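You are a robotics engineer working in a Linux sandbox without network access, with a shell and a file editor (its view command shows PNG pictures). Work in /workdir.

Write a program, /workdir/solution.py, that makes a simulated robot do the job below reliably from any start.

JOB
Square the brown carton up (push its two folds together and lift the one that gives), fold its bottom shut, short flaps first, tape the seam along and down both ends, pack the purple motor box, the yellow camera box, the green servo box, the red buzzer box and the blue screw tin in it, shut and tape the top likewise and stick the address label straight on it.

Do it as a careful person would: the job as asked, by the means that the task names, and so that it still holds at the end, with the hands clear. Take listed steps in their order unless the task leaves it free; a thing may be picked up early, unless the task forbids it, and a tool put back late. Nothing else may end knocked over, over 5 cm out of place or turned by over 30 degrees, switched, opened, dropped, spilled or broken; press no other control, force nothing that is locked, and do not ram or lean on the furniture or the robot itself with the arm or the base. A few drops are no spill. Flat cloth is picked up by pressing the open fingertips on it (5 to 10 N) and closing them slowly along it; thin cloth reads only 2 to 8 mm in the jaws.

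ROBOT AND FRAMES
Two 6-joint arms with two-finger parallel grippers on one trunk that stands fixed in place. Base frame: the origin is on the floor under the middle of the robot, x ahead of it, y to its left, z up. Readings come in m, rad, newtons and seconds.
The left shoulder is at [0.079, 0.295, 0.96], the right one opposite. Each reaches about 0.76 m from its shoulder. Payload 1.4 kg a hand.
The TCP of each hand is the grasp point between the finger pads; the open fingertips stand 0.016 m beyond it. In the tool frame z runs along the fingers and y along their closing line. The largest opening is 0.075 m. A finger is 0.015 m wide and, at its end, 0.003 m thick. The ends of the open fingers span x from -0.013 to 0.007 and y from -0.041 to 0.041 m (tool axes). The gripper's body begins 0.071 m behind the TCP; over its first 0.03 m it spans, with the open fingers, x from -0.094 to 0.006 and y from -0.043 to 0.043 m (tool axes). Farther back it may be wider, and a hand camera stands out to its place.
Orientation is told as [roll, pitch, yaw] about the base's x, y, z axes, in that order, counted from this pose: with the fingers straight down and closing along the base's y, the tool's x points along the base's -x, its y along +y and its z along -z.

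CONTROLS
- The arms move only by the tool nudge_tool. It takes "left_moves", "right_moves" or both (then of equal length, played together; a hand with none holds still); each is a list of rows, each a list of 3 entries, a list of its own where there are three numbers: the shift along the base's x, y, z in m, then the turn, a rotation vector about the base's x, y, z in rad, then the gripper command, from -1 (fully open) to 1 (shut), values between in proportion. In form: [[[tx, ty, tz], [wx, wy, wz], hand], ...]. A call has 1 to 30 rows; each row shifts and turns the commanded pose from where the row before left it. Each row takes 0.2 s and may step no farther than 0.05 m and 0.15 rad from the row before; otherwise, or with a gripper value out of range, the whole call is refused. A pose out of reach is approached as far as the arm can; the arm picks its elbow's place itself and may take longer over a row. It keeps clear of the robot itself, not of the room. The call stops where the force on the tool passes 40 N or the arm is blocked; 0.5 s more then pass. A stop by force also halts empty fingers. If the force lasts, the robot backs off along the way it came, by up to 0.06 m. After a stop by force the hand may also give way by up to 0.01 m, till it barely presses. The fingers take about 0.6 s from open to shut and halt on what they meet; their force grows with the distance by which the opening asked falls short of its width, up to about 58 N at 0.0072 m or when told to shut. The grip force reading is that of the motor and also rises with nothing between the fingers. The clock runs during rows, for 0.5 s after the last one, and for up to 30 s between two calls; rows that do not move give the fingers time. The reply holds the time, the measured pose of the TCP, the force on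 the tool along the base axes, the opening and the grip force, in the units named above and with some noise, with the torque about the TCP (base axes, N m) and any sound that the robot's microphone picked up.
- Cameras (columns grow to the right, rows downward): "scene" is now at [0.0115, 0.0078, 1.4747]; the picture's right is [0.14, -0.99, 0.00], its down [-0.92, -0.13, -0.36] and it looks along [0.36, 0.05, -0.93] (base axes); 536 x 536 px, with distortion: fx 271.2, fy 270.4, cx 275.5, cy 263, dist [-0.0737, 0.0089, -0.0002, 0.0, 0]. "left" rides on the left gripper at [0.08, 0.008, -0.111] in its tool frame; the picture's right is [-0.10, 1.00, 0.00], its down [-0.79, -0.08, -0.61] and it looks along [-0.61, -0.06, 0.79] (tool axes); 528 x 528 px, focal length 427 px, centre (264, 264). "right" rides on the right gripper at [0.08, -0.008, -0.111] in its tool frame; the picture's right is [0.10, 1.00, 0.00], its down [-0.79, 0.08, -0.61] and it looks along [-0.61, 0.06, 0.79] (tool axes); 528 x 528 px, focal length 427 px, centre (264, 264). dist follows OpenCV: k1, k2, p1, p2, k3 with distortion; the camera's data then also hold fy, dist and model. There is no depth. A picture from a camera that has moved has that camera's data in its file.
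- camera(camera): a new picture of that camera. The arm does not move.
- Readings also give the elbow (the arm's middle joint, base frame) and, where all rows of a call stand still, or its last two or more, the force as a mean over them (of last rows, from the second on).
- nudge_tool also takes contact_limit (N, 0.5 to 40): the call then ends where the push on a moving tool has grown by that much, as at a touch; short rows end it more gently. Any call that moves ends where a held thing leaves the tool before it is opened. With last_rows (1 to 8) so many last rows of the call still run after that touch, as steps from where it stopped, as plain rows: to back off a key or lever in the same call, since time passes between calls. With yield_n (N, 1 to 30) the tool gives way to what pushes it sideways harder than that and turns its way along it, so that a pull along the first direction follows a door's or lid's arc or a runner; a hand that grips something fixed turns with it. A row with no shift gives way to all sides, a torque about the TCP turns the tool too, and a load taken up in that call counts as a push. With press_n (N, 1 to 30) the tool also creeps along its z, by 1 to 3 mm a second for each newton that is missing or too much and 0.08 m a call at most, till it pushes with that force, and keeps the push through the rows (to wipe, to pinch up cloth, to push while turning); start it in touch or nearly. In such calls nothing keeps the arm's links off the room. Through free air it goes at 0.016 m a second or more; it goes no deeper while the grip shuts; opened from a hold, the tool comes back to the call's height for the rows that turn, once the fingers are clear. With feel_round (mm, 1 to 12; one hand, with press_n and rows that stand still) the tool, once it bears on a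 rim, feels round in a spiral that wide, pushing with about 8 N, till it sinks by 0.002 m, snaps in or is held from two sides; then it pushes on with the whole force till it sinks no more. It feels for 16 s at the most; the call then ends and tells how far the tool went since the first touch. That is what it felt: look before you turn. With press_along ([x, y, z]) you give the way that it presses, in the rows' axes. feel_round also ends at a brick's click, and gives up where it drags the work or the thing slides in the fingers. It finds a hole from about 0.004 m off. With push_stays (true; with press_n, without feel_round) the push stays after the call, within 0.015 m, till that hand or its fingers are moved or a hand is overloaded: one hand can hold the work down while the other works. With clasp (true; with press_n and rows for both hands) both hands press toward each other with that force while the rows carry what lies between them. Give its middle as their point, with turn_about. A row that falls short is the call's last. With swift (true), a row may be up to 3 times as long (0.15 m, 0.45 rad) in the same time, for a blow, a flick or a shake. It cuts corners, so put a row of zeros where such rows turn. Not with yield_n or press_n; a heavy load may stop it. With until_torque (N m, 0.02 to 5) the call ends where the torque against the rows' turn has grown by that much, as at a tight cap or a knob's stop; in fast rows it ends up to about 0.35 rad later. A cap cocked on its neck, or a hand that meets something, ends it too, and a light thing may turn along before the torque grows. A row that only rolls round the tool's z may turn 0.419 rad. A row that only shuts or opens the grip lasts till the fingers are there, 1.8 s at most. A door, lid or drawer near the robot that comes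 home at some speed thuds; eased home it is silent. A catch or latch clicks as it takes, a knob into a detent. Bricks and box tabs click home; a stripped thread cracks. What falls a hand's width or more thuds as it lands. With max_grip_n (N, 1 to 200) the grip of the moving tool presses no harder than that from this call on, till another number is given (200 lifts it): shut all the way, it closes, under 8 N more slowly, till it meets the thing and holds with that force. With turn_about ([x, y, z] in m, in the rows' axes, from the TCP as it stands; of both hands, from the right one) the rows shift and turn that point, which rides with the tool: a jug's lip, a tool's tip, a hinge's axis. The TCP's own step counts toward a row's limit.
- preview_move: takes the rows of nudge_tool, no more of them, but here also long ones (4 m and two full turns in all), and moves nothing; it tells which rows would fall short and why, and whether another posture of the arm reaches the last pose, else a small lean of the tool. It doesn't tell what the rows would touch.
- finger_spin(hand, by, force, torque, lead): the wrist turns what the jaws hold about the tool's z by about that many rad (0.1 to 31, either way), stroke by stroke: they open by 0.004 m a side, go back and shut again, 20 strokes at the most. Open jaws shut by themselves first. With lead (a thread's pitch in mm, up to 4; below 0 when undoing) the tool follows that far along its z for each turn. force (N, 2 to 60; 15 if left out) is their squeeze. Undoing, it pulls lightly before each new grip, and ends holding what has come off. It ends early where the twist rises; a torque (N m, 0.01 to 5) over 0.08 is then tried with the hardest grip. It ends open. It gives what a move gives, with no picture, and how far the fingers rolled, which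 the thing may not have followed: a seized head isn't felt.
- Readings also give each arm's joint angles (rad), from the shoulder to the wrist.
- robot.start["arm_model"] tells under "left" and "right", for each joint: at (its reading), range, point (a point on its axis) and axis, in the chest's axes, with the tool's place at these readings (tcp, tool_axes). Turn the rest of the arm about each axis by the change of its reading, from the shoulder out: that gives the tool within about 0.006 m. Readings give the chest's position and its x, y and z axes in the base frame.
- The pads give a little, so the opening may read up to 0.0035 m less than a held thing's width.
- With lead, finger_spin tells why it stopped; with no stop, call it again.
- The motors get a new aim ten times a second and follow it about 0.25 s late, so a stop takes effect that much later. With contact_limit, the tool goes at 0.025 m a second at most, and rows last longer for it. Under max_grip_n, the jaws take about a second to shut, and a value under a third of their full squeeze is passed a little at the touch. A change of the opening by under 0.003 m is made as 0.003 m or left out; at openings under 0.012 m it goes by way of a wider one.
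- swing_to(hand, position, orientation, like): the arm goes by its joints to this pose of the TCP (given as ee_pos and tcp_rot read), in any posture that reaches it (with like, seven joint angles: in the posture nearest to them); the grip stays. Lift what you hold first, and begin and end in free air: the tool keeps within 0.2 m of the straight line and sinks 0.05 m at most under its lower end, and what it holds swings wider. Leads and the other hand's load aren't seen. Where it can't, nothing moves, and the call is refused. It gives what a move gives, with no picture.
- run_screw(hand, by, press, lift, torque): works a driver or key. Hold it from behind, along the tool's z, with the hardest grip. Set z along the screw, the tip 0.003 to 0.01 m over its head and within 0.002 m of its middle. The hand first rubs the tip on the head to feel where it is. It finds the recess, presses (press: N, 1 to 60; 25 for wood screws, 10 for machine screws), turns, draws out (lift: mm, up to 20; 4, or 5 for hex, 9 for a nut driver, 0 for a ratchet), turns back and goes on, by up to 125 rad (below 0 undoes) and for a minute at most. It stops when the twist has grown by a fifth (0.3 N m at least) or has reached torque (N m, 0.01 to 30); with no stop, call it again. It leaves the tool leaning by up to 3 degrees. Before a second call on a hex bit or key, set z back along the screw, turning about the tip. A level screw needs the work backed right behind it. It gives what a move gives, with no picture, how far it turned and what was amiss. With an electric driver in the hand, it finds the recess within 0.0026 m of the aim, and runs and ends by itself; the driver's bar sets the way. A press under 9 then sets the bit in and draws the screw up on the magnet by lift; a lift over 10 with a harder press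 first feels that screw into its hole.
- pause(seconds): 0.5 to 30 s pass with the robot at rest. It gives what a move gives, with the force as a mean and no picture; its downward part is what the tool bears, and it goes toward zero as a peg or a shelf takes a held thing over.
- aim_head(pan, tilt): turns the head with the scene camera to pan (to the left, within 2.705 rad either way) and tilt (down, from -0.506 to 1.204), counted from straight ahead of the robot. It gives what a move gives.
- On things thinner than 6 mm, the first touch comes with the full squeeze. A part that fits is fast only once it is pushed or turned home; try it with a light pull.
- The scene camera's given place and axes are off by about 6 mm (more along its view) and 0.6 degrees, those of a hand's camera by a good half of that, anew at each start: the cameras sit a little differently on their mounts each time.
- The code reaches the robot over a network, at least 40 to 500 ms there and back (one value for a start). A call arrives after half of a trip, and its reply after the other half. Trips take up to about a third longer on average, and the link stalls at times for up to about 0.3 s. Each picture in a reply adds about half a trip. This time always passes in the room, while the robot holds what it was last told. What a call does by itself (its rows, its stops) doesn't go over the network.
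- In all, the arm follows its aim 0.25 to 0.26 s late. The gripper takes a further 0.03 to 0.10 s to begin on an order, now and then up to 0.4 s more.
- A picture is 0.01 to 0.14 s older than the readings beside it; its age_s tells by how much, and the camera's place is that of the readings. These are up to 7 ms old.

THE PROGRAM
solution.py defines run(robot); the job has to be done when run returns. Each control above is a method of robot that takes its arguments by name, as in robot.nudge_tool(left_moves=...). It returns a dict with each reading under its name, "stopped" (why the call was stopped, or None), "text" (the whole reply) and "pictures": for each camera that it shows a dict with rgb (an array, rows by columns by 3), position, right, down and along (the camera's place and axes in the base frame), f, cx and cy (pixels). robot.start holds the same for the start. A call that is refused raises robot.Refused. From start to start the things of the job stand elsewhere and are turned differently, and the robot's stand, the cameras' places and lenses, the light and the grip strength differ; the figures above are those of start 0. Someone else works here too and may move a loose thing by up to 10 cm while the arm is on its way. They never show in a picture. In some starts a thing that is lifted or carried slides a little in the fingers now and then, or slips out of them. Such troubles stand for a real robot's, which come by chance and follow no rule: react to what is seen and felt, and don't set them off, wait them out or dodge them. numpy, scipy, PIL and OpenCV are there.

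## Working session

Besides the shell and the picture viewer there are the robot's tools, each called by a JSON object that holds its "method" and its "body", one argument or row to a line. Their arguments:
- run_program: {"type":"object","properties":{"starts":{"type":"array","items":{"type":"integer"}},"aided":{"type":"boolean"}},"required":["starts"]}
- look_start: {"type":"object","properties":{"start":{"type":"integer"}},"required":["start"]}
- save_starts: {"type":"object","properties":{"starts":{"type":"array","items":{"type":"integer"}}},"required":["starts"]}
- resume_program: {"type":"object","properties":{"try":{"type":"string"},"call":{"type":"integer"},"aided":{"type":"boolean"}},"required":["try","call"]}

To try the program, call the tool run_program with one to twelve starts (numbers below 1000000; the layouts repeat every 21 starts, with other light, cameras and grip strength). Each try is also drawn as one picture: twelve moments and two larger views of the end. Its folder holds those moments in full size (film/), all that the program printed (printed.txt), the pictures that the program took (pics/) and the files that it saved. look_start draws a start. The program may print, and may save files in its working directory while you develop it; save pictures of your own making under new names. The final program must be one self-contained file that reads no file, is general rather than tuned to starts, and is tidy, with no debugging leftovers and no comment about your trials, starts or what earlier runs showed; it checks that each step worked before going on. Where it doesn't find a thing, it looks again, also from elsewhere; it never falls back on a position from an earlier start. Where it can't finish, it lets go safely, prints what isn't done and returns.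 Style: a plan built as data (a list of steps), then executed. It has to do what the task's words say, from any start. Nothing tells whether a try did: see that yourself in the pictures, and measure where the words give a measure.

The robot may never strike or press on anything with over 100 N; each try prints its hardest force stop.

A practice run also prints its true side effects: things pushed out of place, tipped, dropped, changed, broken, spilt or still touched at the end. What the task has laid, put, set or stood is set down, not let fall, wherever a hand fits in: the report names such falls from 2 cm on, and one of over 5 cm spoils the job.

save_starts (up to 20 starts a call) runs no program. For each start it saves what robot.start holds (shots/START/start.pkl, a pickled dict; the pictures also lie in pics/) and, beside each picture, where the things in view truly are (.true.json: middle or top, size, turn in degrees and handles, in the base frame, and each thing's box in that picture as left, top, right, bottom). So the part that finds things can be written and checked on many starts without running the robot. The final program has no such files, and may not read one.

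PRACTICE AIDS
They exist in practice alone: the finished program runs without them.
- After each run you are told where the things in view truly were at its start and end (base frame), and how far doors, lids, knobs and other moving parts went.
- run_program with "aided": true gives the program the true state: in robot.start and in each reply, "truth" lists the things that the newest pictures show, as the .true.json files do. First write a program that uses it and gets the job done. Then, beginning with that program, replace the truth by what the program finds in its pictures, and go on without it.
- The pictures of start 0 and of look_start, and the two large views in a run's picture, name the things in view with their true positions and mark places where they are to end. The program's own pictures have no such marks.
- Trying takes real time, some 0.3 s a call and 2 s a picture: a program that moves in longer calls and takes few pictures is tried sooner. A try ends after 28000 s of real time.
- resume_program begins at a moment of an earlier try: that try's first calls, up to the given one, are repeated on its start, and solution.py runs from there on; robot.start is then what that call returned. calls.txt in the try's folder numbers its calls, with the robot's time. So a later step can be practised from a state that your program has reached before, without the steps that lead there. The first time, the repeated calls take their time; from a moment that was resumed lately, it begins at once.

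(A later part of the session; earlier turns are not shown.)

```bash
cd /workdir; cat src/a_*.py src/b_*.py src/c_*.py
```

```text
"""Square up, tape, pack, shut and label a carton with two arms.

The program first calibrates arms and cameras against the things on the table, then works through PLAN (at the end
of the file). Things are found by fitting their outlines in the pictures, hand poses are picked by a search over
reach and clearance, and every step is checked before the next one begins.

Lengths are in m, angles of things in degrees, joint angles in rad. A pose is (position, rotation matrix); a
waypoint may carry the opening of the jaws as a third entry.
"""
import copy
import functools
import itertools
from collections import namedtuple

import cv2
import numpy as np
from scipy.spatial.transform import Rotation

X, Y, Z = np.eye(3)
TABLE = 0.74
SIDE = {'left': 1, 'right': -1}
OTHER = {'left': 'right', 'right': 'left'}

Box = namedtuple('Box', 'centre axes half')


class Trouble(Exception):
    """A step did not work out."""


def require(condition, message):
    if not condition:
        raise Trouble(message)


# ---------------------------------------------------------------------------------------------------------------------
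# Geometry (all functions take stacks of vectors and matrices as well)
# ---------------------------------------------------------------------------------------------------------------------

def vec(*parts):
    return np.array(parts, float)


def norm(v):
    return np.linalg.norm(v, axis=-1)


def unit(v):
    v = np.asarray(v, float)
    return v / norm(v)[..., None]


def level(v, z=0.0):
    """The same place at another height."""
    return v * vec(1, 1, 0) + Z * z


def sin(degrees):
    return np.sin(np.radians(degrees))


def cos(degrees):
    return np.cos(np.radians(degrees))


def tan(degrees):
    return np.tan(np.radians(degrees))


def wrap(degrees, period=360):
    return (degrees + period / 2) % period - period / 2


def times(amounts, direction):
    return np.asarray(amounts, float)[..., None] * direction


def heading(degrees):
    return times(cos(degrees), X) + times(sin(degrees), Y)


def bearing(v):
    return np.degrees(np.arctan2(v[..., 1], v[..., 0]))


def spin(rotvec):
    rotvec = np.asarray(rotvec, float)
    return Rotation.from_rotvec(rotvec.reshape(-1, 3)).as_matrix().reshape(rotvec.shape + (3,))


def unspin(R):
    return Rotation.from_matrix(R).as_rotvec()


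def about(axis, degrees):
    return spin(times(np.radians(degrees), axis))


def axial(index, radians):
    """Rotation about the x, y or z axis."""
    i, j = (index + 1) % 3, (index + 2) % 3
    R = np.zeros(np.shape(radians) + (3, 3))
    R[..., index, index] = 1
    R[..., i, i] = R[..., j, j] = np.cos(radians)
    R[..., j, i] = np.sin(radians)
    R[..., i, j] = -R[..., j, i]
    return R


def yawed(degrees):
    return axial(2, np.radians(degrees))


def apply(R, v):
    return (R @ np.asarray(v, float)[..., None])[..., 0]


def tool(z, x):
    """Tool axes with the fingers along z and the camera side towards x."""
    z, x = np.broadcast_arrays(unit(z), x)
    x = unit(x - times((x * z).sum(-1), z))
    return np.stack([x, np.cross(z, x), z], -1)


def leaning(direction, degrees):
    """Downwards, tipped towards a level direction."""
    return times(tan(degrees), direction) - Z


def at(point, R, spot):
    """The pose that brings a spot of the tool to a point."""
    return point - apply(R, spot), R


def shifted(pose, shift):
    return (pose[0] + shift,) + tuple(pose[1:])


def grid(*ranges):
    """All combinations of the ranges, as one array for each."""
    return np.array(list(itertools.product(*ranges)), float).T


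def options(*ranges):
    """The same as columns, to be broadcast against the waypoints of a move."""
    return grid(*ranges)[..., None]


def joined(*ball_sets):
    """Several sets of balls (centres, radii) as one."""
    return (np.concatenate([centres.reshape(-1, 3) for centres, _ in ball_sets]),
            np.concatenate([np.broadcast_to(radii, centres.shape[:-1]).ravel() for centres, radii in ball_sets]))


def box_gaps(centres, radii, boxes):
    """Least distance of a set of balls (..., balls, 3) from each box."""
    gaps = []
    for centre, axes, half in boxes:
        d = np.abs((centres - centre) @ axes) - half
        gaps.append((norm(np.maximum(d, 0)) + np.minimum(d.max(-1), 0) - radii).min(-1))
    return np.stack(gaps, -1)


# ---------------------------------------------------------------------------------------------------------------------
# The arms: kinematics with their errors, a ball model for clearances, and routes
# ---------------------------------------------------------------------------------------------------------------------

DOWN = np.diag([-1.0, 1.0, -1.0])
FLANGE = np.array([[0, 0, 1.0], [0, 1, 0], [-1, 0, 0]])
JOINT_LOW = vec(-2.583, -1.536, 0.035, -1.536, 0.035, -2.059)
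JOINT_HIGH = vec(3.019, 2.059, 3.054, 1.536, 3.107, 2.059)
JOINT_LEVER = vec(0.45, 0.4, 0.35, 0.25, 0.2, 0.12)
JOINT_GIVE = 1 / vec(400, 700, 340, 11, 11.5, 12)       # rad per N m that a joint trails its command
JOINT_SAG = vec(0, 0.75, 0.6, 7, 6, 0) / 1000           # rad per N m that the readings do not show
JOINT_PLAY = vec(0, 0, 0, 2.2, 2.2, 0) / 1000
UPPER_ARM, FOREARM, FOREARM_BEND = 0.264, np.hypot(0.245, 0.06), np.arctan2(0.06, 0.245)
LINK_WEIGHTS = 9.81 * vec(1.2, 0.9, 0.4, 0.4, 0.7)
OPEN = 0.075
TIP = vec(-0.003, 0, 0.016)                             # middle of the shut fingers' end


def hand_balls(opening):
    """Rows of (x, y, z, radius) in the tool frame."""
    balls = []
    profile = ((0.012, -0.009, 0.003), (0, -0.018, 0.005), (-0.015, -0.032, 0.007), (-0.03, -0.046, 0.008),
               (-0.045, -0.062, 0.009), (-0.062, -0.083, 0.011))
    for side, (z, back, r) in itertools.product((-1, 1), profile):
        for x in np.linspace(back, 0.006 - r, 2 + int(-back / 0.025)):
            balls.append((x, side * (opening / 2 + 0.9 * r), z, r + 0.001))
    balls += [(x, y, -0.086, 0.016) for x in (-0.079, -0.044, -0.009) for y in (-0.028, 0, 0.028)]
    balls += [(-0.044, 0, z, 0.031) for z in (-0.12, -0.15, -0.18)]
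    balls += [(x, 0, -0.128, 0.007) for x in (0, 0.02, 0.04, 0.06)] + [(0.088, 0, -0.122, 0.021)]
    return np.array(balls)


class Arm:
    """One arm. Its errors are: shift and turn of its foot, joint offsets, extra sag, and its camera's mount."""

    USUAL_ERRORS = np.r_[4, 1, -2, 0, -8, np.zeros(19)] / 1000
    ERROR_SPREAD = vec(10, 3, 3, 4, 8, 4, 10, 10, 10, 35, 25, 40, 0.01, 0.5, 1, 2, 3, 0.01, 2, 2, 5, 5, 5, 5) / 1000

    def __init__(self, name):
        self.name, self.side = name, SIDE[name]
        self.home = vec(0.06, 0.3 * self.side, 0.96)
        self.payload = (0.0, np.zeros(3))               # weight in N and its place in the tool frame
        self.set_errors(np.zeros(24))

    def set_errors(self, errors):
        self.errors = errors
        self.foot, self.stand = self.home + errors[:3], spin(errors[3:6])
        self.offsets, self.sag, self.mount = errors[6:12], JOINT_SAG + errors[12:18], errors[18:]

    def joints(self, p, R):
        """Joint angles for a pose; NaN where it is out of reach."""
        p, R = (p - self.foot) @ self.stand, self.stand.T @ R
        wrist = p - 0.1663 * R[..., 2] - 0.044 * R[..., 0]
        azimuth = np.arctan2(wrist[..., 1], wrist[..., 0])
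        M = axial(2, -azimuth) @ R @ FLANGE.T
        pitch, roll = np.arctan2(-M[..., 2, 0], M[..., 0, 0]), np.arctan2(-M[..., 1, 2], M[..., 1, 1])
        yaw = np.arcsin(np.clip(M[..., 1, 0], -1, 1))
        r = norm(wrist[..., :2]) - 0.02 - 0.074 * np.cos(pitch)
        z = wrist[..., 2] + 0.074 * np.sin(pitch)
        c = (r * r + z * z - UPPER_ARM ** 2 - FOREARM ** 2) / (2 * UPPER_ARM * FOREARM)
        bend = np.arccos(np.where(np.abs(c) <= 1, c, np.nan))
        lift = np.arctan2(r, z) - np.arctan2(FOREARM * np.sin(bend), UPPER_ARM + FOREARM * np.cos(bend))
        elbow = bend + FOREARM_BEND
        return np.stack([-self.side * azimuth, lift, elbow, pitch - lift - elbow + np.pi / 2,
                         np.pi / 2 + self.side * yaw, -self.side * roll], -1)

    def chain(self, q):
        """A point on each joint axis, the axes, and the tool's pose."""
        s = self.side
        R1 = self.stand @ axial(2, -s * q[..., 0])
        R2 = R1 @ axial(1, q[..., 1])
        R3 = R2 @ axial(1, q[..., 2] - np.pi / 2)
        R4 = R3 @ axial(1, q[..., 3])
        R6 = R4 @ axial(2, s * (q[..., 4] - np.pi / 2)) @ axial(0, -s * q[..., 5])
        shoulder = self.foot + 0.02 * R1[..., 0]
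        elbow = shoulder + UPPER_ARM * R2[..., 2]
        wrist = elbow + R3 @ vec(0.245, 0, 0.06)
        knuckle = wrist + 0.074 * R4[..., 0]
        points = np.stack([0 * shoulder + self.foot, shoulder, elbow, wrist, knuckle, knuckle], -2)
        axes = np.stack([-s * R1[..., 2], R1[..., 1], R1[..., 1], R1[..., 1], s * R4[..., 2], -s * R6[..., 0]], -2)
        return points, axes, knuckle + R6 @ vec(0.1663, 0, -0.044), R6 @ FLANGE

    def pose(self, q):
        return self.chain(q)[2:]

    @staticmethod
    def margin(q):
        """How far (rad) a posture is from the nearest joint limit or from the stretched elbow."""
        room = np.minimum(np.minimum(q - JOINT_LOW, JOINT_HIGH - q).min(-1), q[..., 2] - FOREARM_BEND - 0.2)
        return np.nan_to_num(room, nan=-9.0)

    def reach(self, pose):
        return self.margin(self.joints(*pose[:2]))

    def torques(self, q, spot, force):
        """Joint torques from a force on a spot of the tool."""
        points, axes, p, R = self.chain(q)
        return (np.cross(p + R @ spot - points, force) * axes).sum(-1)

    def slack(self, q):
        """True joint angles minus their readings."""
        points, axes, p, R = self.chain(q)
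        places = np.array([points[1:3].mean(0), points[2:4].mean(0), points[3], points[4],
                           p + R @ vec(-0.044, 0, -0.12), p + R @ self.payload[1]])
        weights = times(np.r_[LINK_WEIGHTS, self.payload[0]], -Z)
        moments = np.cross(places - points[:, None], weights)
        load = (np.einsum('jlk,jk->jl', moments, axes) * np.triu(np.ones((6, 6)), -1)).sum(1)
        return self.offsets + self.sag * load + JOINT_PLAY * np.tanh(load / 0.05)

    def carried(self, pose, q, change):
        """Where a pose that rides with the tool goes when the joints change."""
        (p0, R0), (p1, R1) = self.pose(q), self.pose(q + change)
        D = R1 @ R0.T
        return p1 + D @ (pose[0] - p0), D @ pose[1]

    def true_pose(self, reading, q, noise=0.0):
        placed = self.foot + self.stand @ (reading[0] - self.home), self.stand @ reading[1]
        return self.carried(placed, q, self.slack(q) + noise)

    def reading_for(self, pose, q):
        p, R = self.carried(pose, q, -self.slack(q))
        return self.home + (p - self.foot) @ self.stand, self.stand.T @ R

    def pressing(self, pose, force, spot=TIP):
        """The command under which the tool rests at a pose while the world pushes a spot of it with a force."""
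        q = self.joints(*pose[:2])
        require(np.isfinite(q).all(), 'a pose is out of reach')
        return self.pose(q - JOINT_GIVE * self.torques(q, spot, force)) + tuple(pose[2:])

    def balls(self, q, hand):
        """Centres and radii of balls that cover the arm and the given balls of the hand."""
        points, axes, p, R = self.chain(q)
        shoulder, elbow, wrist, knuckle = (points[..., i, :] for i in range(1, 5))
        crook = elbow + 0.052 * (wrist - elbow) + 0.212 * np.cross(wrist - elbow, axes[..., 2, :])
        arm = [shoulder + (elbow - shoulder) * u for u in (0.4, 0.7, 1)]
        arm += [crook + (wrist - crook) * u for u in np.linspace(0, 1, 5)]
        arm += [knuckle, knuckle + 0.055 * self.side * axes[..., 4, :]]
        centres = np.concatenate([np.stack(arm, -2), p[..., None, :] + hand[:, :3] @ np.swapaxes(R, -1, -2)], -2)
        return centres, np.r_[[0.042] * 3, [0.036] * 7, hand[:, 3]]

    def hide_in(self, picture, q, opening):
        """Marks the part of a picture that the arm covers."""
        hand = hand_balls(opening)
        centres, radii = self.balls(q, hand)
        x, y, z = np.pad(hand[:, :3], ((10, 0), (0, 0)), constant_values=np.nan).T
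        parts = [(z > -0.07) & (y > 0), (z > -0.07) & (y < 0), (z < -0.05) & (z > -0.1)]
        if picture.name != self.name:
            parts += [slice(0, 3), slice(2, 4), slice(3, 8), slice(7, 10), (z < -0.07) & (x < 0),
                      (z < -0.1) & (x >= 0), np.r_[8, 9, np.flatnonzero(z < -0.14)]]
        for part in parts:
            picture.hide(centres[part], radii[part] + (0.003 if picture.name == self.name else 0.007))

    def gaps(self, q, hand, boxes, other=None):
        """Clearance from each box and, last, from the balls of the other arm."""
        centres, radii = self.balls(q, hand)
        gaps = box_gaps(centres, radii, boxes)
        if other is None:
            return gaps
        squares = (centres ** 2).sum(-1)[..., None] + (other[0] ** 2).sum(-1) - 2 * centres @ other[0].T
        apart = (np.sqrt(np.maximum(squares, 0)) - radii[:, None] - other[1]).min((-1, -2)) - 0.015
        return np.concatenate([gaps, apart[..., None]], -1)

    def route(self, start, goal, hand, boxes, other):
        """Postures that lead from start to goal past all obstacles (two random trees, then short cuts)."""
        need = np.minimum(0.03, self.gaps(np.array([start, goal]), hand, boxes, other).min(0) - 0.004)
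        rng = np.random.default_rng(0)

        def free(a, b):
            between = np.linspace(a, b, 2 + int(norm((a - b) * JOINT_LEVER) / 0.012))
            return (self.gaps(between, hand, boxes, other) >= need).all()

        def grow(tree, target, stride):
            branch = tree[np.argmin(norm((np.array([b[-1] for b in tree]) - target) * JOINT_LEVER))]
            way = target - branch[-1]
            end = branch[-1] + way * min(1, stride / max(norm(way * JOINT_LEVER), 1e-9))
            if free(branch[-1], end):
                tree.append(branch + [end])
                return True
            return False

        low = np.maximum(JOINT_LOW + 0.08, np.minimum(start, goal) - 0.7)
        high = np.minimum(JOINT_HIGH - 0.04, np.maximum(start, goal) + 0.7)
        low[2] = max(low[2], FOREARM_BEND + 0.25)
        if free(start, goal):
            return [start, goal]
        trees = [[start]], [[goal]]
        for i in range(4000):
            one, two = trees[i % 2], trees[1 - i % 2]
            if grow(one, rng.uniform(low, high), rng.choice([0.02, 0.05, 0.12])) and grow(two, one[-1][-1], 9):
                break
        else:
            raise Trouble(f'the {self.name} arm has no free way')
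        path = trees[0][-1] + trees[1][-1][-2::-1]
        for _ in range(80):
            i, j = sorted(rng.integers(0, len(path) - 1, 2))
            a, b = (path[k] + (path[k + 1] - path[k]) * rng.random() for k in (i, j))
            if i < j and free(a, b):
                path = path[:i + 1] + [a, b] + path[j + 1:]
        i = 0
        while i < len(path) - 2:
            if free(path[i], path[i + 2]):
                del path[i + 1]
            else:
                i += 1
        return path

    def poses_along(self, path, step):
        """Tool poses along a path of postures, close enough to follow it."""
        poses = []
        for a, b in zip(path, path[1:]):
            for count in itertools.count(2):
                p, R = self.pose(np.linspace(a, b, count))
                turns = unspin(R[1:] @ np.swapaxes(R[:-1], 1, 2))
                if norm(np.diff(p, axis=0)).max() <= step and norm(turns).max() <= 0.11:
                    break
            poses += list(zip(p[1:], R[1:]))
        return poses


# ---------------------------------------------------------------------------------------------------------------------
# The robot: moves and pictures in the calibrated frame
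# ---------------------------------------------------------------------------------------------------------------------

class Rig:
    """Sends moves to the robot and keeps track of what each hand was last told."""

    def __init__(self, robot):
        self.robot, self.reply, self.sounds = robot, dict(robot.start), []
        self.arms = {hand: Arm(hand) for hand in SIDE}
        self.head_mount = np.zeros(6)
        self.width = {hand: self.opening(hand) for hand in SIDE}
        self.aim, self.order, self.eye = {}, {}, {}
        for hand in SIDE:
            self.take_over(hand)
            (p, R), camera = self.read_pose(hand), Picture(hand, robot.start['pictures'][hand], None)
            self.eye[hand] = (camera.p - p) @ R, R.T @ camera.R

    def call(self, control, **arguments):
        reply = getattr(self.robot, control)(**arguments)
        self.reply.update(reply)
        self.sounds += [str(value) for key, value in reply.items() if 'heard' in key]
        return reply

    def opening(self, hand):
        return self.reply[hand + '_opening']

    def read_joints(self, hand):
        return np.delete(self.reply[hand + '_joint angles'], 2)

    def read_pose(self, hand):
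        turn = Rotation.from_euler('xyz', self.reply[hand + '_tcp_rot']).as_matrix()
        return np.array(self.reply[hand + '_ee_pos']), turn @ DOWN

    def joints(self, hand):
        return self.read_joints(hand) + self.arms[hand].slack(self.read_joints(hand))

    def pose(self, hand):
        return self.arms[hand].true_pose(self.read_pose(hand), self.read_joints(hand))

    def place_of(self, hand, spot=TIP):
        p, R = self.pose(hand)
        return p + R @ spot

    def take_over(self, hand):
        """After a stop the command is where the hand stands."""
        self.aim[hand], self.order[hand] = self.pose(hand), self.read_pose(hand)

    def renew_aim(self, hand):
        """After a change to the arm's model the same order means another aim."""
        self.aim[hand] = self.arms[hand].true_pose(self.order[hand], self.read_joints(hand))

    def picture(self, name):
        data = self.call('camera', camera=name)['pictures'][name]
        picture = self.placed(Picture(name, data, None if name == 'scene' else self.read_joints(name)))
        for hand, arm in self.arms.items():
            arm.hide_in(picture, self.joints(hand), self.opening(hand))
        return picture

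    def placed(self, picture, noise=0.0):
        """Gives a picture the true place of its camera."""
        (p, R), mount = picture.reading, self.head_mount
        if picture.name != 'scene':
            arm = self.arms[picture.name]
            (p, R), mount = arm.true_pose((p, R), picture.joints, noise), arm.mount
        picture.p, picture.R = p + R @ mount[:3], R @ spin(mount[3:])
        return picture

    def track(self, ways, step, turn):
        """Cuts the hands' lists of waypoints into equally many short steps."""
        now = {hand: self.aim[hand] + (self.width[hand],) for hand in ways}
        track = {hand: [] for hand in ways}
        for i in range(max(map(len, ways.values()))):
            legs = {}
            for hand, way in ways.items():
                goal, (p, R, width) = way[min(i, len(way) - 1)], now[hand]
                require(np.isfinite(goal[0]).all(), 'a pose is out of reach')
                legs[hand] = goal[0] - p, unspin(goal[1] @ R.T), goal[2] if len(goal) > 2 else width
            count = int(max(max(norm(d) / step, norm(w) / turn) for d, w, _ in legs.values()) - 1e-6) + 1
            for hand, (d, w, width) in legs.items():
                for _ in range(count):
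                    now[hand] = now[hand][0] + d / count, spin(w / count) @ now[hand][1], width
                    track[hand].append(now[hand])
        return track

    def move(self, ways, step=0.035, turn=0.12, hold=0, **options):
        """Moves one or both hands along straight lines through waypoints. Returns why it stopped short, if it did."""
        track = self.track({hand: way if isinstance(way, list) else [way] for hand, way in ways.items()}, step, turn)
        rows, orders = {hand: [] for hand in ways}, {hand: [] for hand in ways}
        for hand, arm in ((hand, self.arms[hand]) for hand in ways):
            track[hand] += track[hand][-1:] * hold
            last, order = self.aim[hand], self.order[hand]
            for goal in track[hand]:
                new = order
                if norm(goal[0] - last[0]) + np.abs(goal[1] - last[1]).max() > 1e-7:
                    q = arm.joints(*goal[:2])
                    new = arm.reading_for(goal, q if np.isfinite(q).all() else self.joints(hand))
                rows[hand].append([(new[0] - order[0]).tolist(), unspin(new[1] @ order[1].T).round(9).tolist(),
                                   float(np.clip(1 - 2 * goal[2] / OPEN, -1, 1))])
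                orders[hand].append(new)
                last, order = goal, new
        count = len(next(iter(rows.values())))
        for first in range(0, count, 30):
            end = min(first + 30, count)
            reply = self.call('nudge_tool', **{hand + '_moves': rows[hand][first:end] for hand in ways}, **options)
            short = any('out of reach' in key for key in reply)
            for hand in ways:
                self.aim[hand], self.width[hand] = track[hand][end - 1][:2], track[hand][end - 1][2]
                self.order[hand] = orders[hand][end - 1]
                if reply['stopped'] or short:
                    self.take_over(hand)
            if reply['stopped'] or short:
                return reply['stopped'] or 'out of reach'
        return None

    def nudge(self, hand, shift, **options):
        return self.move({hand: shifted(self.aim[hand], shift)}, **options)

    def jaws(self, hand, width, **options):
        self.move({hand: self.aim[hand] + (width,)}, hold=3, **options)
        return self.opening(hand)


class Servo:
    """Moves hands in short calls and learns from each by how much the soft joints leave them behind."""

    def __init__(self, rig, limit=0.025):
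        self.rig, self.limit = rig, limit
        self.lead = {hand: np.zeros(3) for hand in SIDE}
        self.miss = {hand: np.zeros(3) for hand in SIDE}

    def go(self, goals, step=0.008, **options):
        stopped = self.rig.move({hand: shifted(goal, self.lead[hand]) for hand, goal in goals.items()}, step, **options)
        for hand, goal in goals.items():
            self.miss[hand] = self.rig.pose(hand)[0] - goal[0]
            self.lead[hand] = np.clip(self.lead[hand] - 0.8 * self.miss[hand], -self.limit, self.limit)
        return stopped

    def worst(self):
        return max(norm(miss) for miss in self.miss.values())
```

```bash
cd /workdir; cat src/d_*.py src/e_*.py
```

```text
# ---------------------------------------------------------------------------------------------------------------------
# Pictures, and fitting the outlines of solids to them
# ---------------------------------------------------------------------------------------------------------------------

# Middle and half width of the hue (degrees), least and most saturation, least and most brightness.
COLOURS = {
    'purple': (278, 28, 0.25, 1.1, 0.06, 9),
    'yellow': (52, 11, 0.52, 1.1, 0.15, 9),
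    'green': (135, 28, 0.36, 1.1, 0.08, 9),
    'red': (1, 12, 0.48, 1.1, 0.12, 9),
    'blue': (217, 22, 0.40, 1.1, 0.08, 9),
    'card': (31, 11, 0.30, 0.72, 0.18, 9),
    'tape': (31, 11, 0.60, 1.1, 0.12, 9),
    'white': (0, 360, -1, 0.25, 0.72, 9),
    'dark': (0, 360, -1, 0.33, -1, 0.40),
    'table': (120, 45, 0.11, 0.42, 0.15, 9),
}

Solid = namedtuple('Solid', 'colour corners')           # a prism; corners are two rings, (2, sides, 3)
Fit = namedtuple('Fit', 'values match seen')            # match: 0 to 1; seen: the share of the outline in view


def ramp(value, edge, width):
    return np.clip((value - edge) / width + 0.5, 0, 1)


class Picture:
    def __init__(self, name, data, joints):
        self.name, self.joints, self.rgb = name, joints, data['rgb']
        axes = Rotation.from_matrix(np.array([data['right'], data['down'], data['along']], float).T).as_matrix()
        self.reading = self.p, self.R = np.array(data['position'], float), axes
        self.focus, self.middle = vec(data['f'], data.get('fy', data['f'])), vec(data['cx'], data['cy'])
        self.bulge = np.array(data.get('dist', [0, 0]), float)[:2]
        self.image = cv2.GaussianBlur(self.rgb.astype(np.float32), (0, 0), 0.6)
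        self.image /= np.percentile(self.image.max(2), 97)
        self.hsv = cv2.cvtColor(self.image, cv2.COLOR_RGB2HSV)
        self.clear = np.ones(self.rgb.shape[:2], np.float32)
        self.maps = {}

    def project(self, points):
        seen = (points - self.p) @ self.R
        x = np.clip(seen[..., :2] / np.maximum(seen[..., 2:], 0.01), -2, 2)
        r2 = (x * x).sum(-1, keepdims=True)
        return x * (1 + self.bulge[0] * r2 + self.bulge[1] * r2 * r2) * self.focus + self.middle

    def rays(self, pixels):
        x = bent = (pixels - self.middle) / self.focus
        for _ in range(8):
            r2 = (x * x).sum(-1, keepdims=True)
            x = bent / (1 + self.bulge[0] * r2 + self.bulge[1] * r2 * r2)
        return x @ self.R[:, :2].T + self.R[:, 2]

    def on_level(self, pixels, z):
        rays = self.rays(pixels)
        return self.p + rays * (z - self.p[2]) / np.minimum(rays[..., 2:], -0.01)

    def likeness(self, colour):
        """How well each pixel matches a colour, 0 to 1."""
        if colour not in self.maps:
            hue, width, pale, vivid, dim, bright = COLOURS[colour]
            h, s, v = np.moveaxis(self.hsv, 2, 0)
            self.maps[colour] = (ramp(-np.abs(wrap(h - hue)), -width, 6) * ramp(s, pale, 0.08) * ramp(-s, -vivid, 0.08)
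                                 * ramp(v, dim, 0.08) * ramp(-v, -bright, 0.1)).astype(np.float32)
        return self.maps[colour]

    def hide(self, centres, radii):
        """Marks what lies behind the hull of some balls as unseen."""
        front = (centres - self.p) @ self.R[:, 2] > radii + 0.012
        if front.any():
            rim = heading(np.arange(0, 360, 30)) @ self.R.T
            pixels = self.project(centres[front, None] + radii[front, None, None] * rim).reshape(-1, 2)
            cv2.fillConvexPoly(self.clear, cv2.convexHull(pixels.round().astype(np.int32)), 0)


def sample(image, pixels):
    pixels = np.atleast_2d(pixels).astype(np.float32)
    shape = pixels.shape[:-1]
    pixels = pixels.reshape(len(pixels), -1, 2)
    return cv2.remap(image, pixels[..., 0], pixels[..., 1], cv2.INTER_LINEAR).reshape(shape + image.shape[2:])


def block(colour, box):
    signs = np.array([[(x, y, z) for x, y in ((-1, -1), (1, -1), (1, 1), (-1, 1))] for z in (-1, 1)])
    return Solid(colour, box.centre + (signs * box.half) @ box.axes.T)


def drum(colour, centre, axes, radius, height):
    ring = heading(np.arange(0, 360, 12)) * radius * 1.003
    return Solid(colour, centre + np.array([ring - Z * height / 2, ring + Z * height / 2]) @ axes.T)


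def faces(corners):
    """Outward normals and a point of each face: the sides, then the two ends."""
    low, high = corners
    normals = np.cross(np.roll(low, -1, 0) - low, high - low)
    up = np.cross(low[1] - low[0], low[2] - low[1])
    normals, points = unit(np.vstack([normals, -up, up])), np.vstack([low, low[0], high[0]])
    return normals * np.sign(((points - corners.mean((0, 1))) * normals).sum(1))[:, None], points


def entry(corners, eye, rays):
    """Where along each ray it enters a solid; infinite where it misses."""
    normals, points = faces(corners)
    slope = rays @ normals.T + 1e-12
    t = ((points - eye) * normals).sum(1) / slope
    enter, leave = np.where(slope < 0, t, 0).max(1), np.where(slope > 0, t, np.inf).min(1)
    return np.where(enter < leave, enter, np.inf)


class Outline:
    """Points along the edges that bound the coloured solids in one picture. Solids of no colour only hide others."""

    def __init__(self, solids, picture):
        rows, first = [], 0
        for index, (colour, corners) in enumerate(solids):
            k, (normals, points) = corners.shape[1], faces(corners)
            front, pixels = ((picture.p - points) * normals).sum(1) > 0, picture.project(corners.reshape(-1, 3))
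            for i in range(k if colour else 0):
                j = (i + 1) % k
                for a, b, face in ((i, j, k), (k + i, k + j, k + 1), (j, k + j, j)):
                    if front[i] != front[face]:
                        count = norm(pixels[a] - pixels[b]) / (3 if picture.name == 'scene' else 7)
                        count = min(int(count + 0.4 + 0.3 * (i % 3)), 80)
                        rows += [(index, first + a, first + b, (n + 0.5) / count) for n in range(count)]
            first += 2 * k
        rows = np.array(rows).reshape(-1, 4)
        owner, self.a, self.b = rows[:, :3].T.astype(int)
        self.u = rows[:, 3:]
        points = self.points(solids)
        pixels = picture.project(points)
        normals = unit(picture.project(self.points(solids, 0.01)) - pixels + 1e-9)[:, ::-1] * (1, -1)
        middles = picture.project(np.array([solid.corners.mean((0, 1)) for solid in solids]))
        normals *= np.sign(((pixels - middles[owner]) * normals).sum(1))[:, None]
        rays, beside = points - picture.p, picture.rays(pixels + 2 * normals)
        colours = np.array([solid.colour or '' for solid in solids])[owner]
        bare, shown, outer = (np.ones(len(rows), bool) for _ in range(3))
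        for index, (colour, corners) in enumerate(solids):
            free = (owner == index) | (entry(corners, picture.p, rays) > 1 - 0.001 / norm(rays))
            bare, shown = bare & (free | (not colour)), shown & free
            outer &= (colours != colour) | np.isinf(entry(corners, picture.p, beside))
        if len(rows):
            shown &= (rays @ picture.R[:, 2] > 0.04) & (sample(picture.clear, pixels - 3 * normals) > 0.9)
            shown &= sample(picture.clear, pixels + 3 * normals) > 0.9
        self.seen = shown.sum() / max(bare.sum(), 1)
        self.a, self.b, self.u = self.a[shown], self.b[shown], self.u[shown]
        self.pixels, self.normals, self.colours, self.outer = pixels[shown], normals[shown], colours[shown], outer[shown]

    def points(self, solids, ahead=0.0):
        corners = np.concatenate([solid.corners.reshape(-1, 3) for solid in solids])
        return corners[self.a] + (corners[self.b] - corners[self.a]) * (self.u + ahead)

    def offsets(self, solids, picture):
        """How far (px) each point has moved outwards since the outline was drawn."""
        return ((picture.project(self.points(solids)) - self.pixels) * self.normals).sum(1)

    def evidence(self, picture, reach):
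        """For each point and each half pixel across the outline: the contrast, and how much it looks like its edge."""
        across = np.arange(-2 * reach - 4, 2 * reach + 5) / 2
        pixels = self.pixels[:, None] + across[:, None] * self.normals[:, None]
        if not len(pixels):
            return np.zeros((2, 0, len(across) - 8))
        along = self.normals[:, None, ::-1] * (1, -1) * (0.7 if picture.name == 'scene' else 1.5)
        shade = sum(sample(picture.image, pixels + k * along) for k in (-1, 0, 1)) / 3
        contrast = norm(shade[:, 6:-2] - shade[:, 2:-6])
        like = np.zeros(pixels.shape[:2])
        for colour in set(self.colours):
            like[self.colours == colour] = sample(picture.likeness(colour), pixels[self.colours == colour])
        inside, outside = like[:, :-8], like[:, 8:]
        crest = np.minimum(contrast / (cv2.dilate(contrast, np.ones((1, 7))) + 1e-6), 1) ** 4
        fitting = np.where(self.outer[:, None], inside * (1 - 0.6 * outside), 0.6 * np.minimum(inside + outside, 1))
        return np.array([contrast, contrast ** 2 / (contrast ** 2 + 0.07 ** 2) * crest * fitting])


def linearise(stage, values, spread):
    """The outlines at some values, and how their points move (px) with each value, in units of its spread."""
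    solids, pictures = stage(values)
    outlines = [Outline(solids, picture) for picture in pictures]
    columns = []
    for change in np.diag(spread * 0.01):
        solids, pictures = stage(values + change)
        columns.append(np.concatenate([o.offsets(solids, p) for o, p in zip(outlines, pictures)]) / 0.01)
    return outlines, stage(values)[1], np.array(columns).T


def best_shift(slopes, scores, prior, width):
    """Searches the change of the values that lays the most points on edges, by a shrinking cloud of guesses."""
    rng, size, reach = np.random.default_rng(1), slopes.shape[1], scores.shape[1] // 2
    mean, cloud = np.zeros(size), np.eye(size) * width ** 2
    for _ in range(14):
        blur = np.clip(0.7 * np.sqrt(np.median(((slopes @ cloud) * slopes).sum(1))), 1, 16)
        soft = np.tanh(cv2.GaussianBlur(scores, (int(3 * blur) * 2 + 1, 1), blur) * blur ** 0.7)
        guesses = rng.multivariate_normal(mean, cloud, 150 * size)
        where = np.clip((2 * guesses @ slopes.T).round().astype(int) + reach, 0, 2 * reach)
        merit = 0.6 * soft[np.arange(len(slopes)), where].sum(1) - ((guesses - prior) ** 2).sum(1) / 2
        elite = guesses[np.argsort(-merit)[:12 * size]]
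        mean, cloud = elite.mean(0), 0.75 * np.atleast_2d(np.cov(elite.T)) + 0.25 * cloud
    return mean


def fit(stage, expected, spread, searches=(1, 0.4), polishes=(2, 1.2), start=None):
    """Finds the values for which stage(values), a pair of solids and pictures, shows the best matching outlines."""
    expected, spread = np.array(expected, float), np.array(spread, float)
    values = expected if start is None else start
    for width in searches:
        outlines, pictures, slopes = linearise(stage, values, spread)
        if len(slopes) < 8:
            return Fit(values, 0.0, 0.0)
        reach = int(np.clip(2.5 * width * np.percentile(norm(slopes), 90), 4, 70))
        scores = np.vstack([o.evidence(p, reach)[1] for o, p in zip(outlines, pictures)])
        some = slice(None, None, 1 + len(slopes) // 900)
        values = values + spread * best_shift(slopes[some], scores[some], (expected - values) / spread, width)
    for scale in polishes:
        outlines, pictures, slopes = linearise(stage, values, spread)
        if len(slopes) < 8:
            return Fit(values, 0.0, 0.0)
        reach = int(2 * scale + 1)
        contrast, scores = np.concatenate([o.evidence(p, reach) for o, p in zip(outlines, pictures)], 1)
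        across, rows = np.arange(-2 * reach, 2 * reach + 1) / 2, np.arange(len(slopes))
        peak = (scores / (1 + (across / (2 * scale)) ** 2))[:, 1:-1].argmax(1) + 1
        left, top, right = (contrast[rows, peak + k] for k in (-1, 0, 1))
        found = across[peak] + np.clip((right - left) / np.maximum(2 * top - left - right, 1e-6), -2, 2) / 4
        outer, change = np.concatenate([o.outer for o in outlines]), np.zeros(len(values))
        for _ in range(6):
            near = scores[rows, peak] / (1 + ((found - slopes @ change) / (0.6 * scale)) ** 2)
            weighted = slopes.T * near * np.where(outer, 1.0, 0.5)
            change = np.linalg.solve(weighted @ slopes + np.eye(len(values)),
                                     weighted @ found + (expected - values) / spread)
        values = values + spread * change
    return Fit(values, near[outer].sum() / max(outer.sum(), 8), max(o.seen for o in outlines))


# ---------------------------------------------------------------------------------------------------------------------
# The things on the table
# ---------------------------------------------------------------------------------------------------------------------

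TIN, RED, YELLOW = 'blue screw tin', 'red buzzer box', 'yellow camera box'
GREEN, PURPLE = 'green servo box', 'purple motor box'
SIZES = {TIN: vec(0.043, 0.043, 0.032), RED: vec(0.052, 0.028, 0.026), YELLOW: vec(0.042, 0.042, 0.036),
         GREEN: vec(0.050, 0.030, 0.034), PURPLE: vec(0.045, 0.045, 0.048)}
LABEL = vec(0.114, 0.076, 0.0004)

# The tape gun in its own frame: x to the nose, y to its back, z along the roller.
ROLLER, ROLL = vec(0.143, -0.052, 0), vec(0.036, 0.0085, 0)
GUN_BALLS = np.array([(x, -0.017, 0, 0.019) for x in (-0.14, -0.11, -0.08, -0.05)]
                     + [(*(ROLL + 0.03 * heading(a)), 0.034) for a in range(0, 360, 60)]
                     + [(x, y, z, 0.014) for x, y in ((0.144, -0.053), (0.134, -0.035), (0.11, -0.04))
                        for z in (-0.016, 0.016)])

# The carton in its own frame: x along the seams, z along the walls' height.
LENGTH, WIDTH, FLAP, CARD = 0.22, 0.15, 0.076, 0.003
HALF = vec(0.1135, 0.078, 0.0475)                       # outside, with the flaps shut
LONG_HINGE, SHORT_HINGE = 0.045, 0.042


class Thing:
    """Something that stands at a place (x, y, yaw), with its middle at some height over the table. It shows from
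    above as a patch of its colour and area around its mark; turns are the yaws worth trying on such a patch."""

    height, mark, turns = 0.0, np.zeros(3), (0, 90)
    doubt = vec(0.008, 0.008, 8)

    def __init__(self, place=(0, 0, 0)):
        self.place = np.array(place, float)

    def changed(self, **changes):
        other = copy.deepcopy(self)
        other.__dict__.update(changes)
        return other

    def pose(self):
        return vec(*self.place[:2], TABLE + self.height), yawed(self.place[2])

    def part(self, centre, half):
        p, R = self.pose()
        return Box(p + R @ centre, R, np.array(half))

    def yaws(self, long_side):
        return long_side + np.array(self.turns)

    def solids(self):
        return [block(self.colour, box) for box in self.boxes()]

    def balls(self, radius=0.012):
        """Centres and radii of balls spread over the thing."""
        centres = [box.centre + grid(*(np.linspace(-h, h, 1 + int(h / 0.012)) * (h >= 0.012) for h in box.half)).T
                   @ box.axes.T for box in self.boxes()]
        return np.concatenate(centres), np.full(sum(map(len, centres)), radius)

    def credit(self, picture):
        """How well details other than the outline agree with a picture, up to about 1."""
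        return 1.0


class Bench(Thing):
    colour, area, height, mark, doubt = 'table', 0.45, -0.04, Z * 0.04, vec(0.015, 0.015, 1)
    half = vec(0.313, 0.45, 0.04)

    def yaws(self, long_side):
        return [0]

    def boxes(self):
        return [self.part(np.zeros(3), self.half)]

    def solids(self):
        return [block(self.colour, self.part(Z * 0.039, self.half - Z * 0.039))]

    def room(self, points):
        """How far points are inside the top's edges."""
        p, R = self.pose()
        return (self.half - np.abs((points - p) @ R))[..., :2].min(-1)


class Board(Thing):
    """The sheet of instructions that leans at the back; its place is the middle of its lower edge."""

    colour, area, mark, doubt = 'white', 0.09, vec(0.07, 0, 0.13), vec(0.02, 0.02, 5)
    width, length, lean = 0.42, 0.302, 28.6

    def yaws(self, long_side):
        return [-8, 8]

    def boxes(self):
        p, R = self.pose()
        R = R @ about(Y, self.lean)
        return [Box(p + R @ vec(0.002, 0, self.length / 2), R, vec(0.002, self.width / 2, self.length / 2)),
                self.part(vec(0.12, 0, 0.06), vec(0.06, self.width / 2, 0.06))]

    def solids(self):
        return [block('white', self.boxes()[0])]


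class Item(Thing):
    turns = (0, 45, 90)

    def __init__(self, name):
        super().__init__()
        self.size, self.round, self.colour = SIZES[name], name == TIN, name.split()[0]
        self.height, self.mark, self.area = self.size[2] / 2, Z * self.size[2] / 4, 1.3 * self.size[0] * self.size[1]

    def boxes(self):
        return [self.part(np.zeros(3), self.size / 2)]

    def solids(self):
        return [drum(self.colour, *self.pose(), self.size[0] / 2, self.size[2])] if self.round else super().solids()


class Feeder(Thing):
    """The label feeder. Its place is that of the label, with x towards the label's free end."""

    colour, area, height, loaded = 'white', LABEL[0] * LABEL[1], 0.0752, True

    def yaws(self, long_side):
        return [180 + wrap(long_side, 180)]

    def boxes(self):
        body = self.part(vec(-0.026, 0, -0.038), vec(0.059, 0.06, 0.0375))
        return [body] + [self.part(np.zeros(3), LABEL / 2)] * self.loaded

    def solids(self):
        return [block(colour, box) for colour, box in zip((None, 'white'), self.boxes())]


class Gun(Thing):
    colour, area, height, mark, turns = 'tape', 0.008, 0.029, ROLL + Z * 0.01, range(0, 360, 24)

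    def boxes(self):
        return [self.part(ROLL, (0.05, 0.05, 0.029)), self.part(vec(-0.08, -0.018, -0.007), (0.074, 0.012, 0.022)),
                self.part(vec(0.12, -0.04, 0), (0.036, 0.024, 0.029))]

    def solids(self):
        return gun_solids(*self.pose())


def gun_solids(p, R):
    return [drum('tape', p + R @ (ROLL + Z * 0.001), R, 0.054, 0.0485),
            drum('red', p + R @ (ROLL + Z * 0.0253), R, 0.037, 0.002),
            block('red', Box(p + R @ vec(-0.0884, -0.018, 0.0005), R, vec(0.0645, 0.0095, 0.015))),
            drum('dark', p + R @ ROLLER, R, 0.0115, 0.0525)]


class Carton(Thing):
    """The carton. While it lies on a long wall, its place is that wall's middle. skew is the angle at the fold that
    gives (90 when square). flaps holds the angles (0 straight on, 90 shut) of the flaps at -z and at +z, each in the
    order of the walls at -y, +x, +y and -x. When it stands, +z is the upper end."""

    colour, doubt = 'card', vec(0.008, 0.008, 3)

    def __init__(self):
        super().__init__()
        self.lying, self.skew, self.flaps = True, 2.0, np.zeros((2, 4))

    @property
    def height(self):
        return 0.004 if self.lying else 0.048 if self.flaps[0, 0] > 80 else LONG_HINGE + FLAP

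    @property
    def mark(self):
        return vec(-cos(self.skew), 0, sin(self.skew)) * WIDTH / 2 * self.lying

    @property
    def area(self):
        return 0.09 if self.lying else 0.06

    @property
    def turns(self):
        return range(0, 360, 180 if self.skew < 10 else 20)

    def pose(self):
        p, R = super().pose()
        return (p + R @ self.mark, R @ about(X, 90)) if self.lying else (p, R)

    def credit(self, picture):
        """The flat carton shows which way round it lies by the dark slots between its upper flaps."""
        if self.skew > 10:
            return 1.0
        p, R = Thing.pose(self)
        x, y = np.meshgrid(np.linspace(-0.009, 0.009, 13), np.outer((-1, 1), np.linspace(0.055, 0.11, 8)))
        shade = sample(picture.image, picture.project(p + np.stack([x + LENGTH / 2 - WIDTH, y, 0 * x + 0.006], -1) @ R.T))
        return 0.7 + np.median(1 - shade[..., 0].min(1) / shade[..., 0].max(1))

    def side(self, direction):
        """Index, upper hinge and outward normal of the wall that faces most nearly in a direction."""
        walls = self.boxes()[::3]
        i = int(np.argmax([wall.axes[:, 2] @ direction for wall in walls]))
        return i, walls[i].centre + Z * walls[i].half[0], walls[i].axes[:, 2]

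    def without(self, *sides):
        """The plates, except for the upper flaps on some sides."""
        return [plate for i, plate in enumerate(self.boxes()) if i not in [3 * side + 2 for side in sides]]

    def boxes(self):
        """Each wall, followed by its two flaps."""
        (p, R), across = self.pose(), heading(180 - self.skew) * WIDTH
        folds = [(X * LENGTH * a + across * b) / 2 for a, b in ((-1, -1), (1, -1), (1, 1), (-1, 1), (-1, -1))]
        plates = []
        for i, (a, b) in enumerate(zip(folds, folds[1:])):
            along, hinge = unit(b - a), SHORT_HINGE if i % 2 else LONG_HINGE
            out, half = vec(along[1], -along[0], 0), norm(b - a) / 2
            middle = (a + b) / 2 + out * (CARD / 2 + 0.0005 * (i % 2))
            plates.append(Box(p + R @ middle, R @ np.array([Z, along, out]).T, vec(hinge, half, CARD / 2)))
            for end, angle in zip((-Z, Z), self.flaps[:, i]):
                up = end * cos(angle) - out * sin(angle)
                plates.append(Box(p + R @ (middle + end * hinge + up * FLAP / 2),
                                  R @ np.array([up, along, end * sin(angle) + out * cos(angle)]).T,
                                  vec(FLAP / 2, half - 0.0035, CARD / 2)))
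        return plates
```

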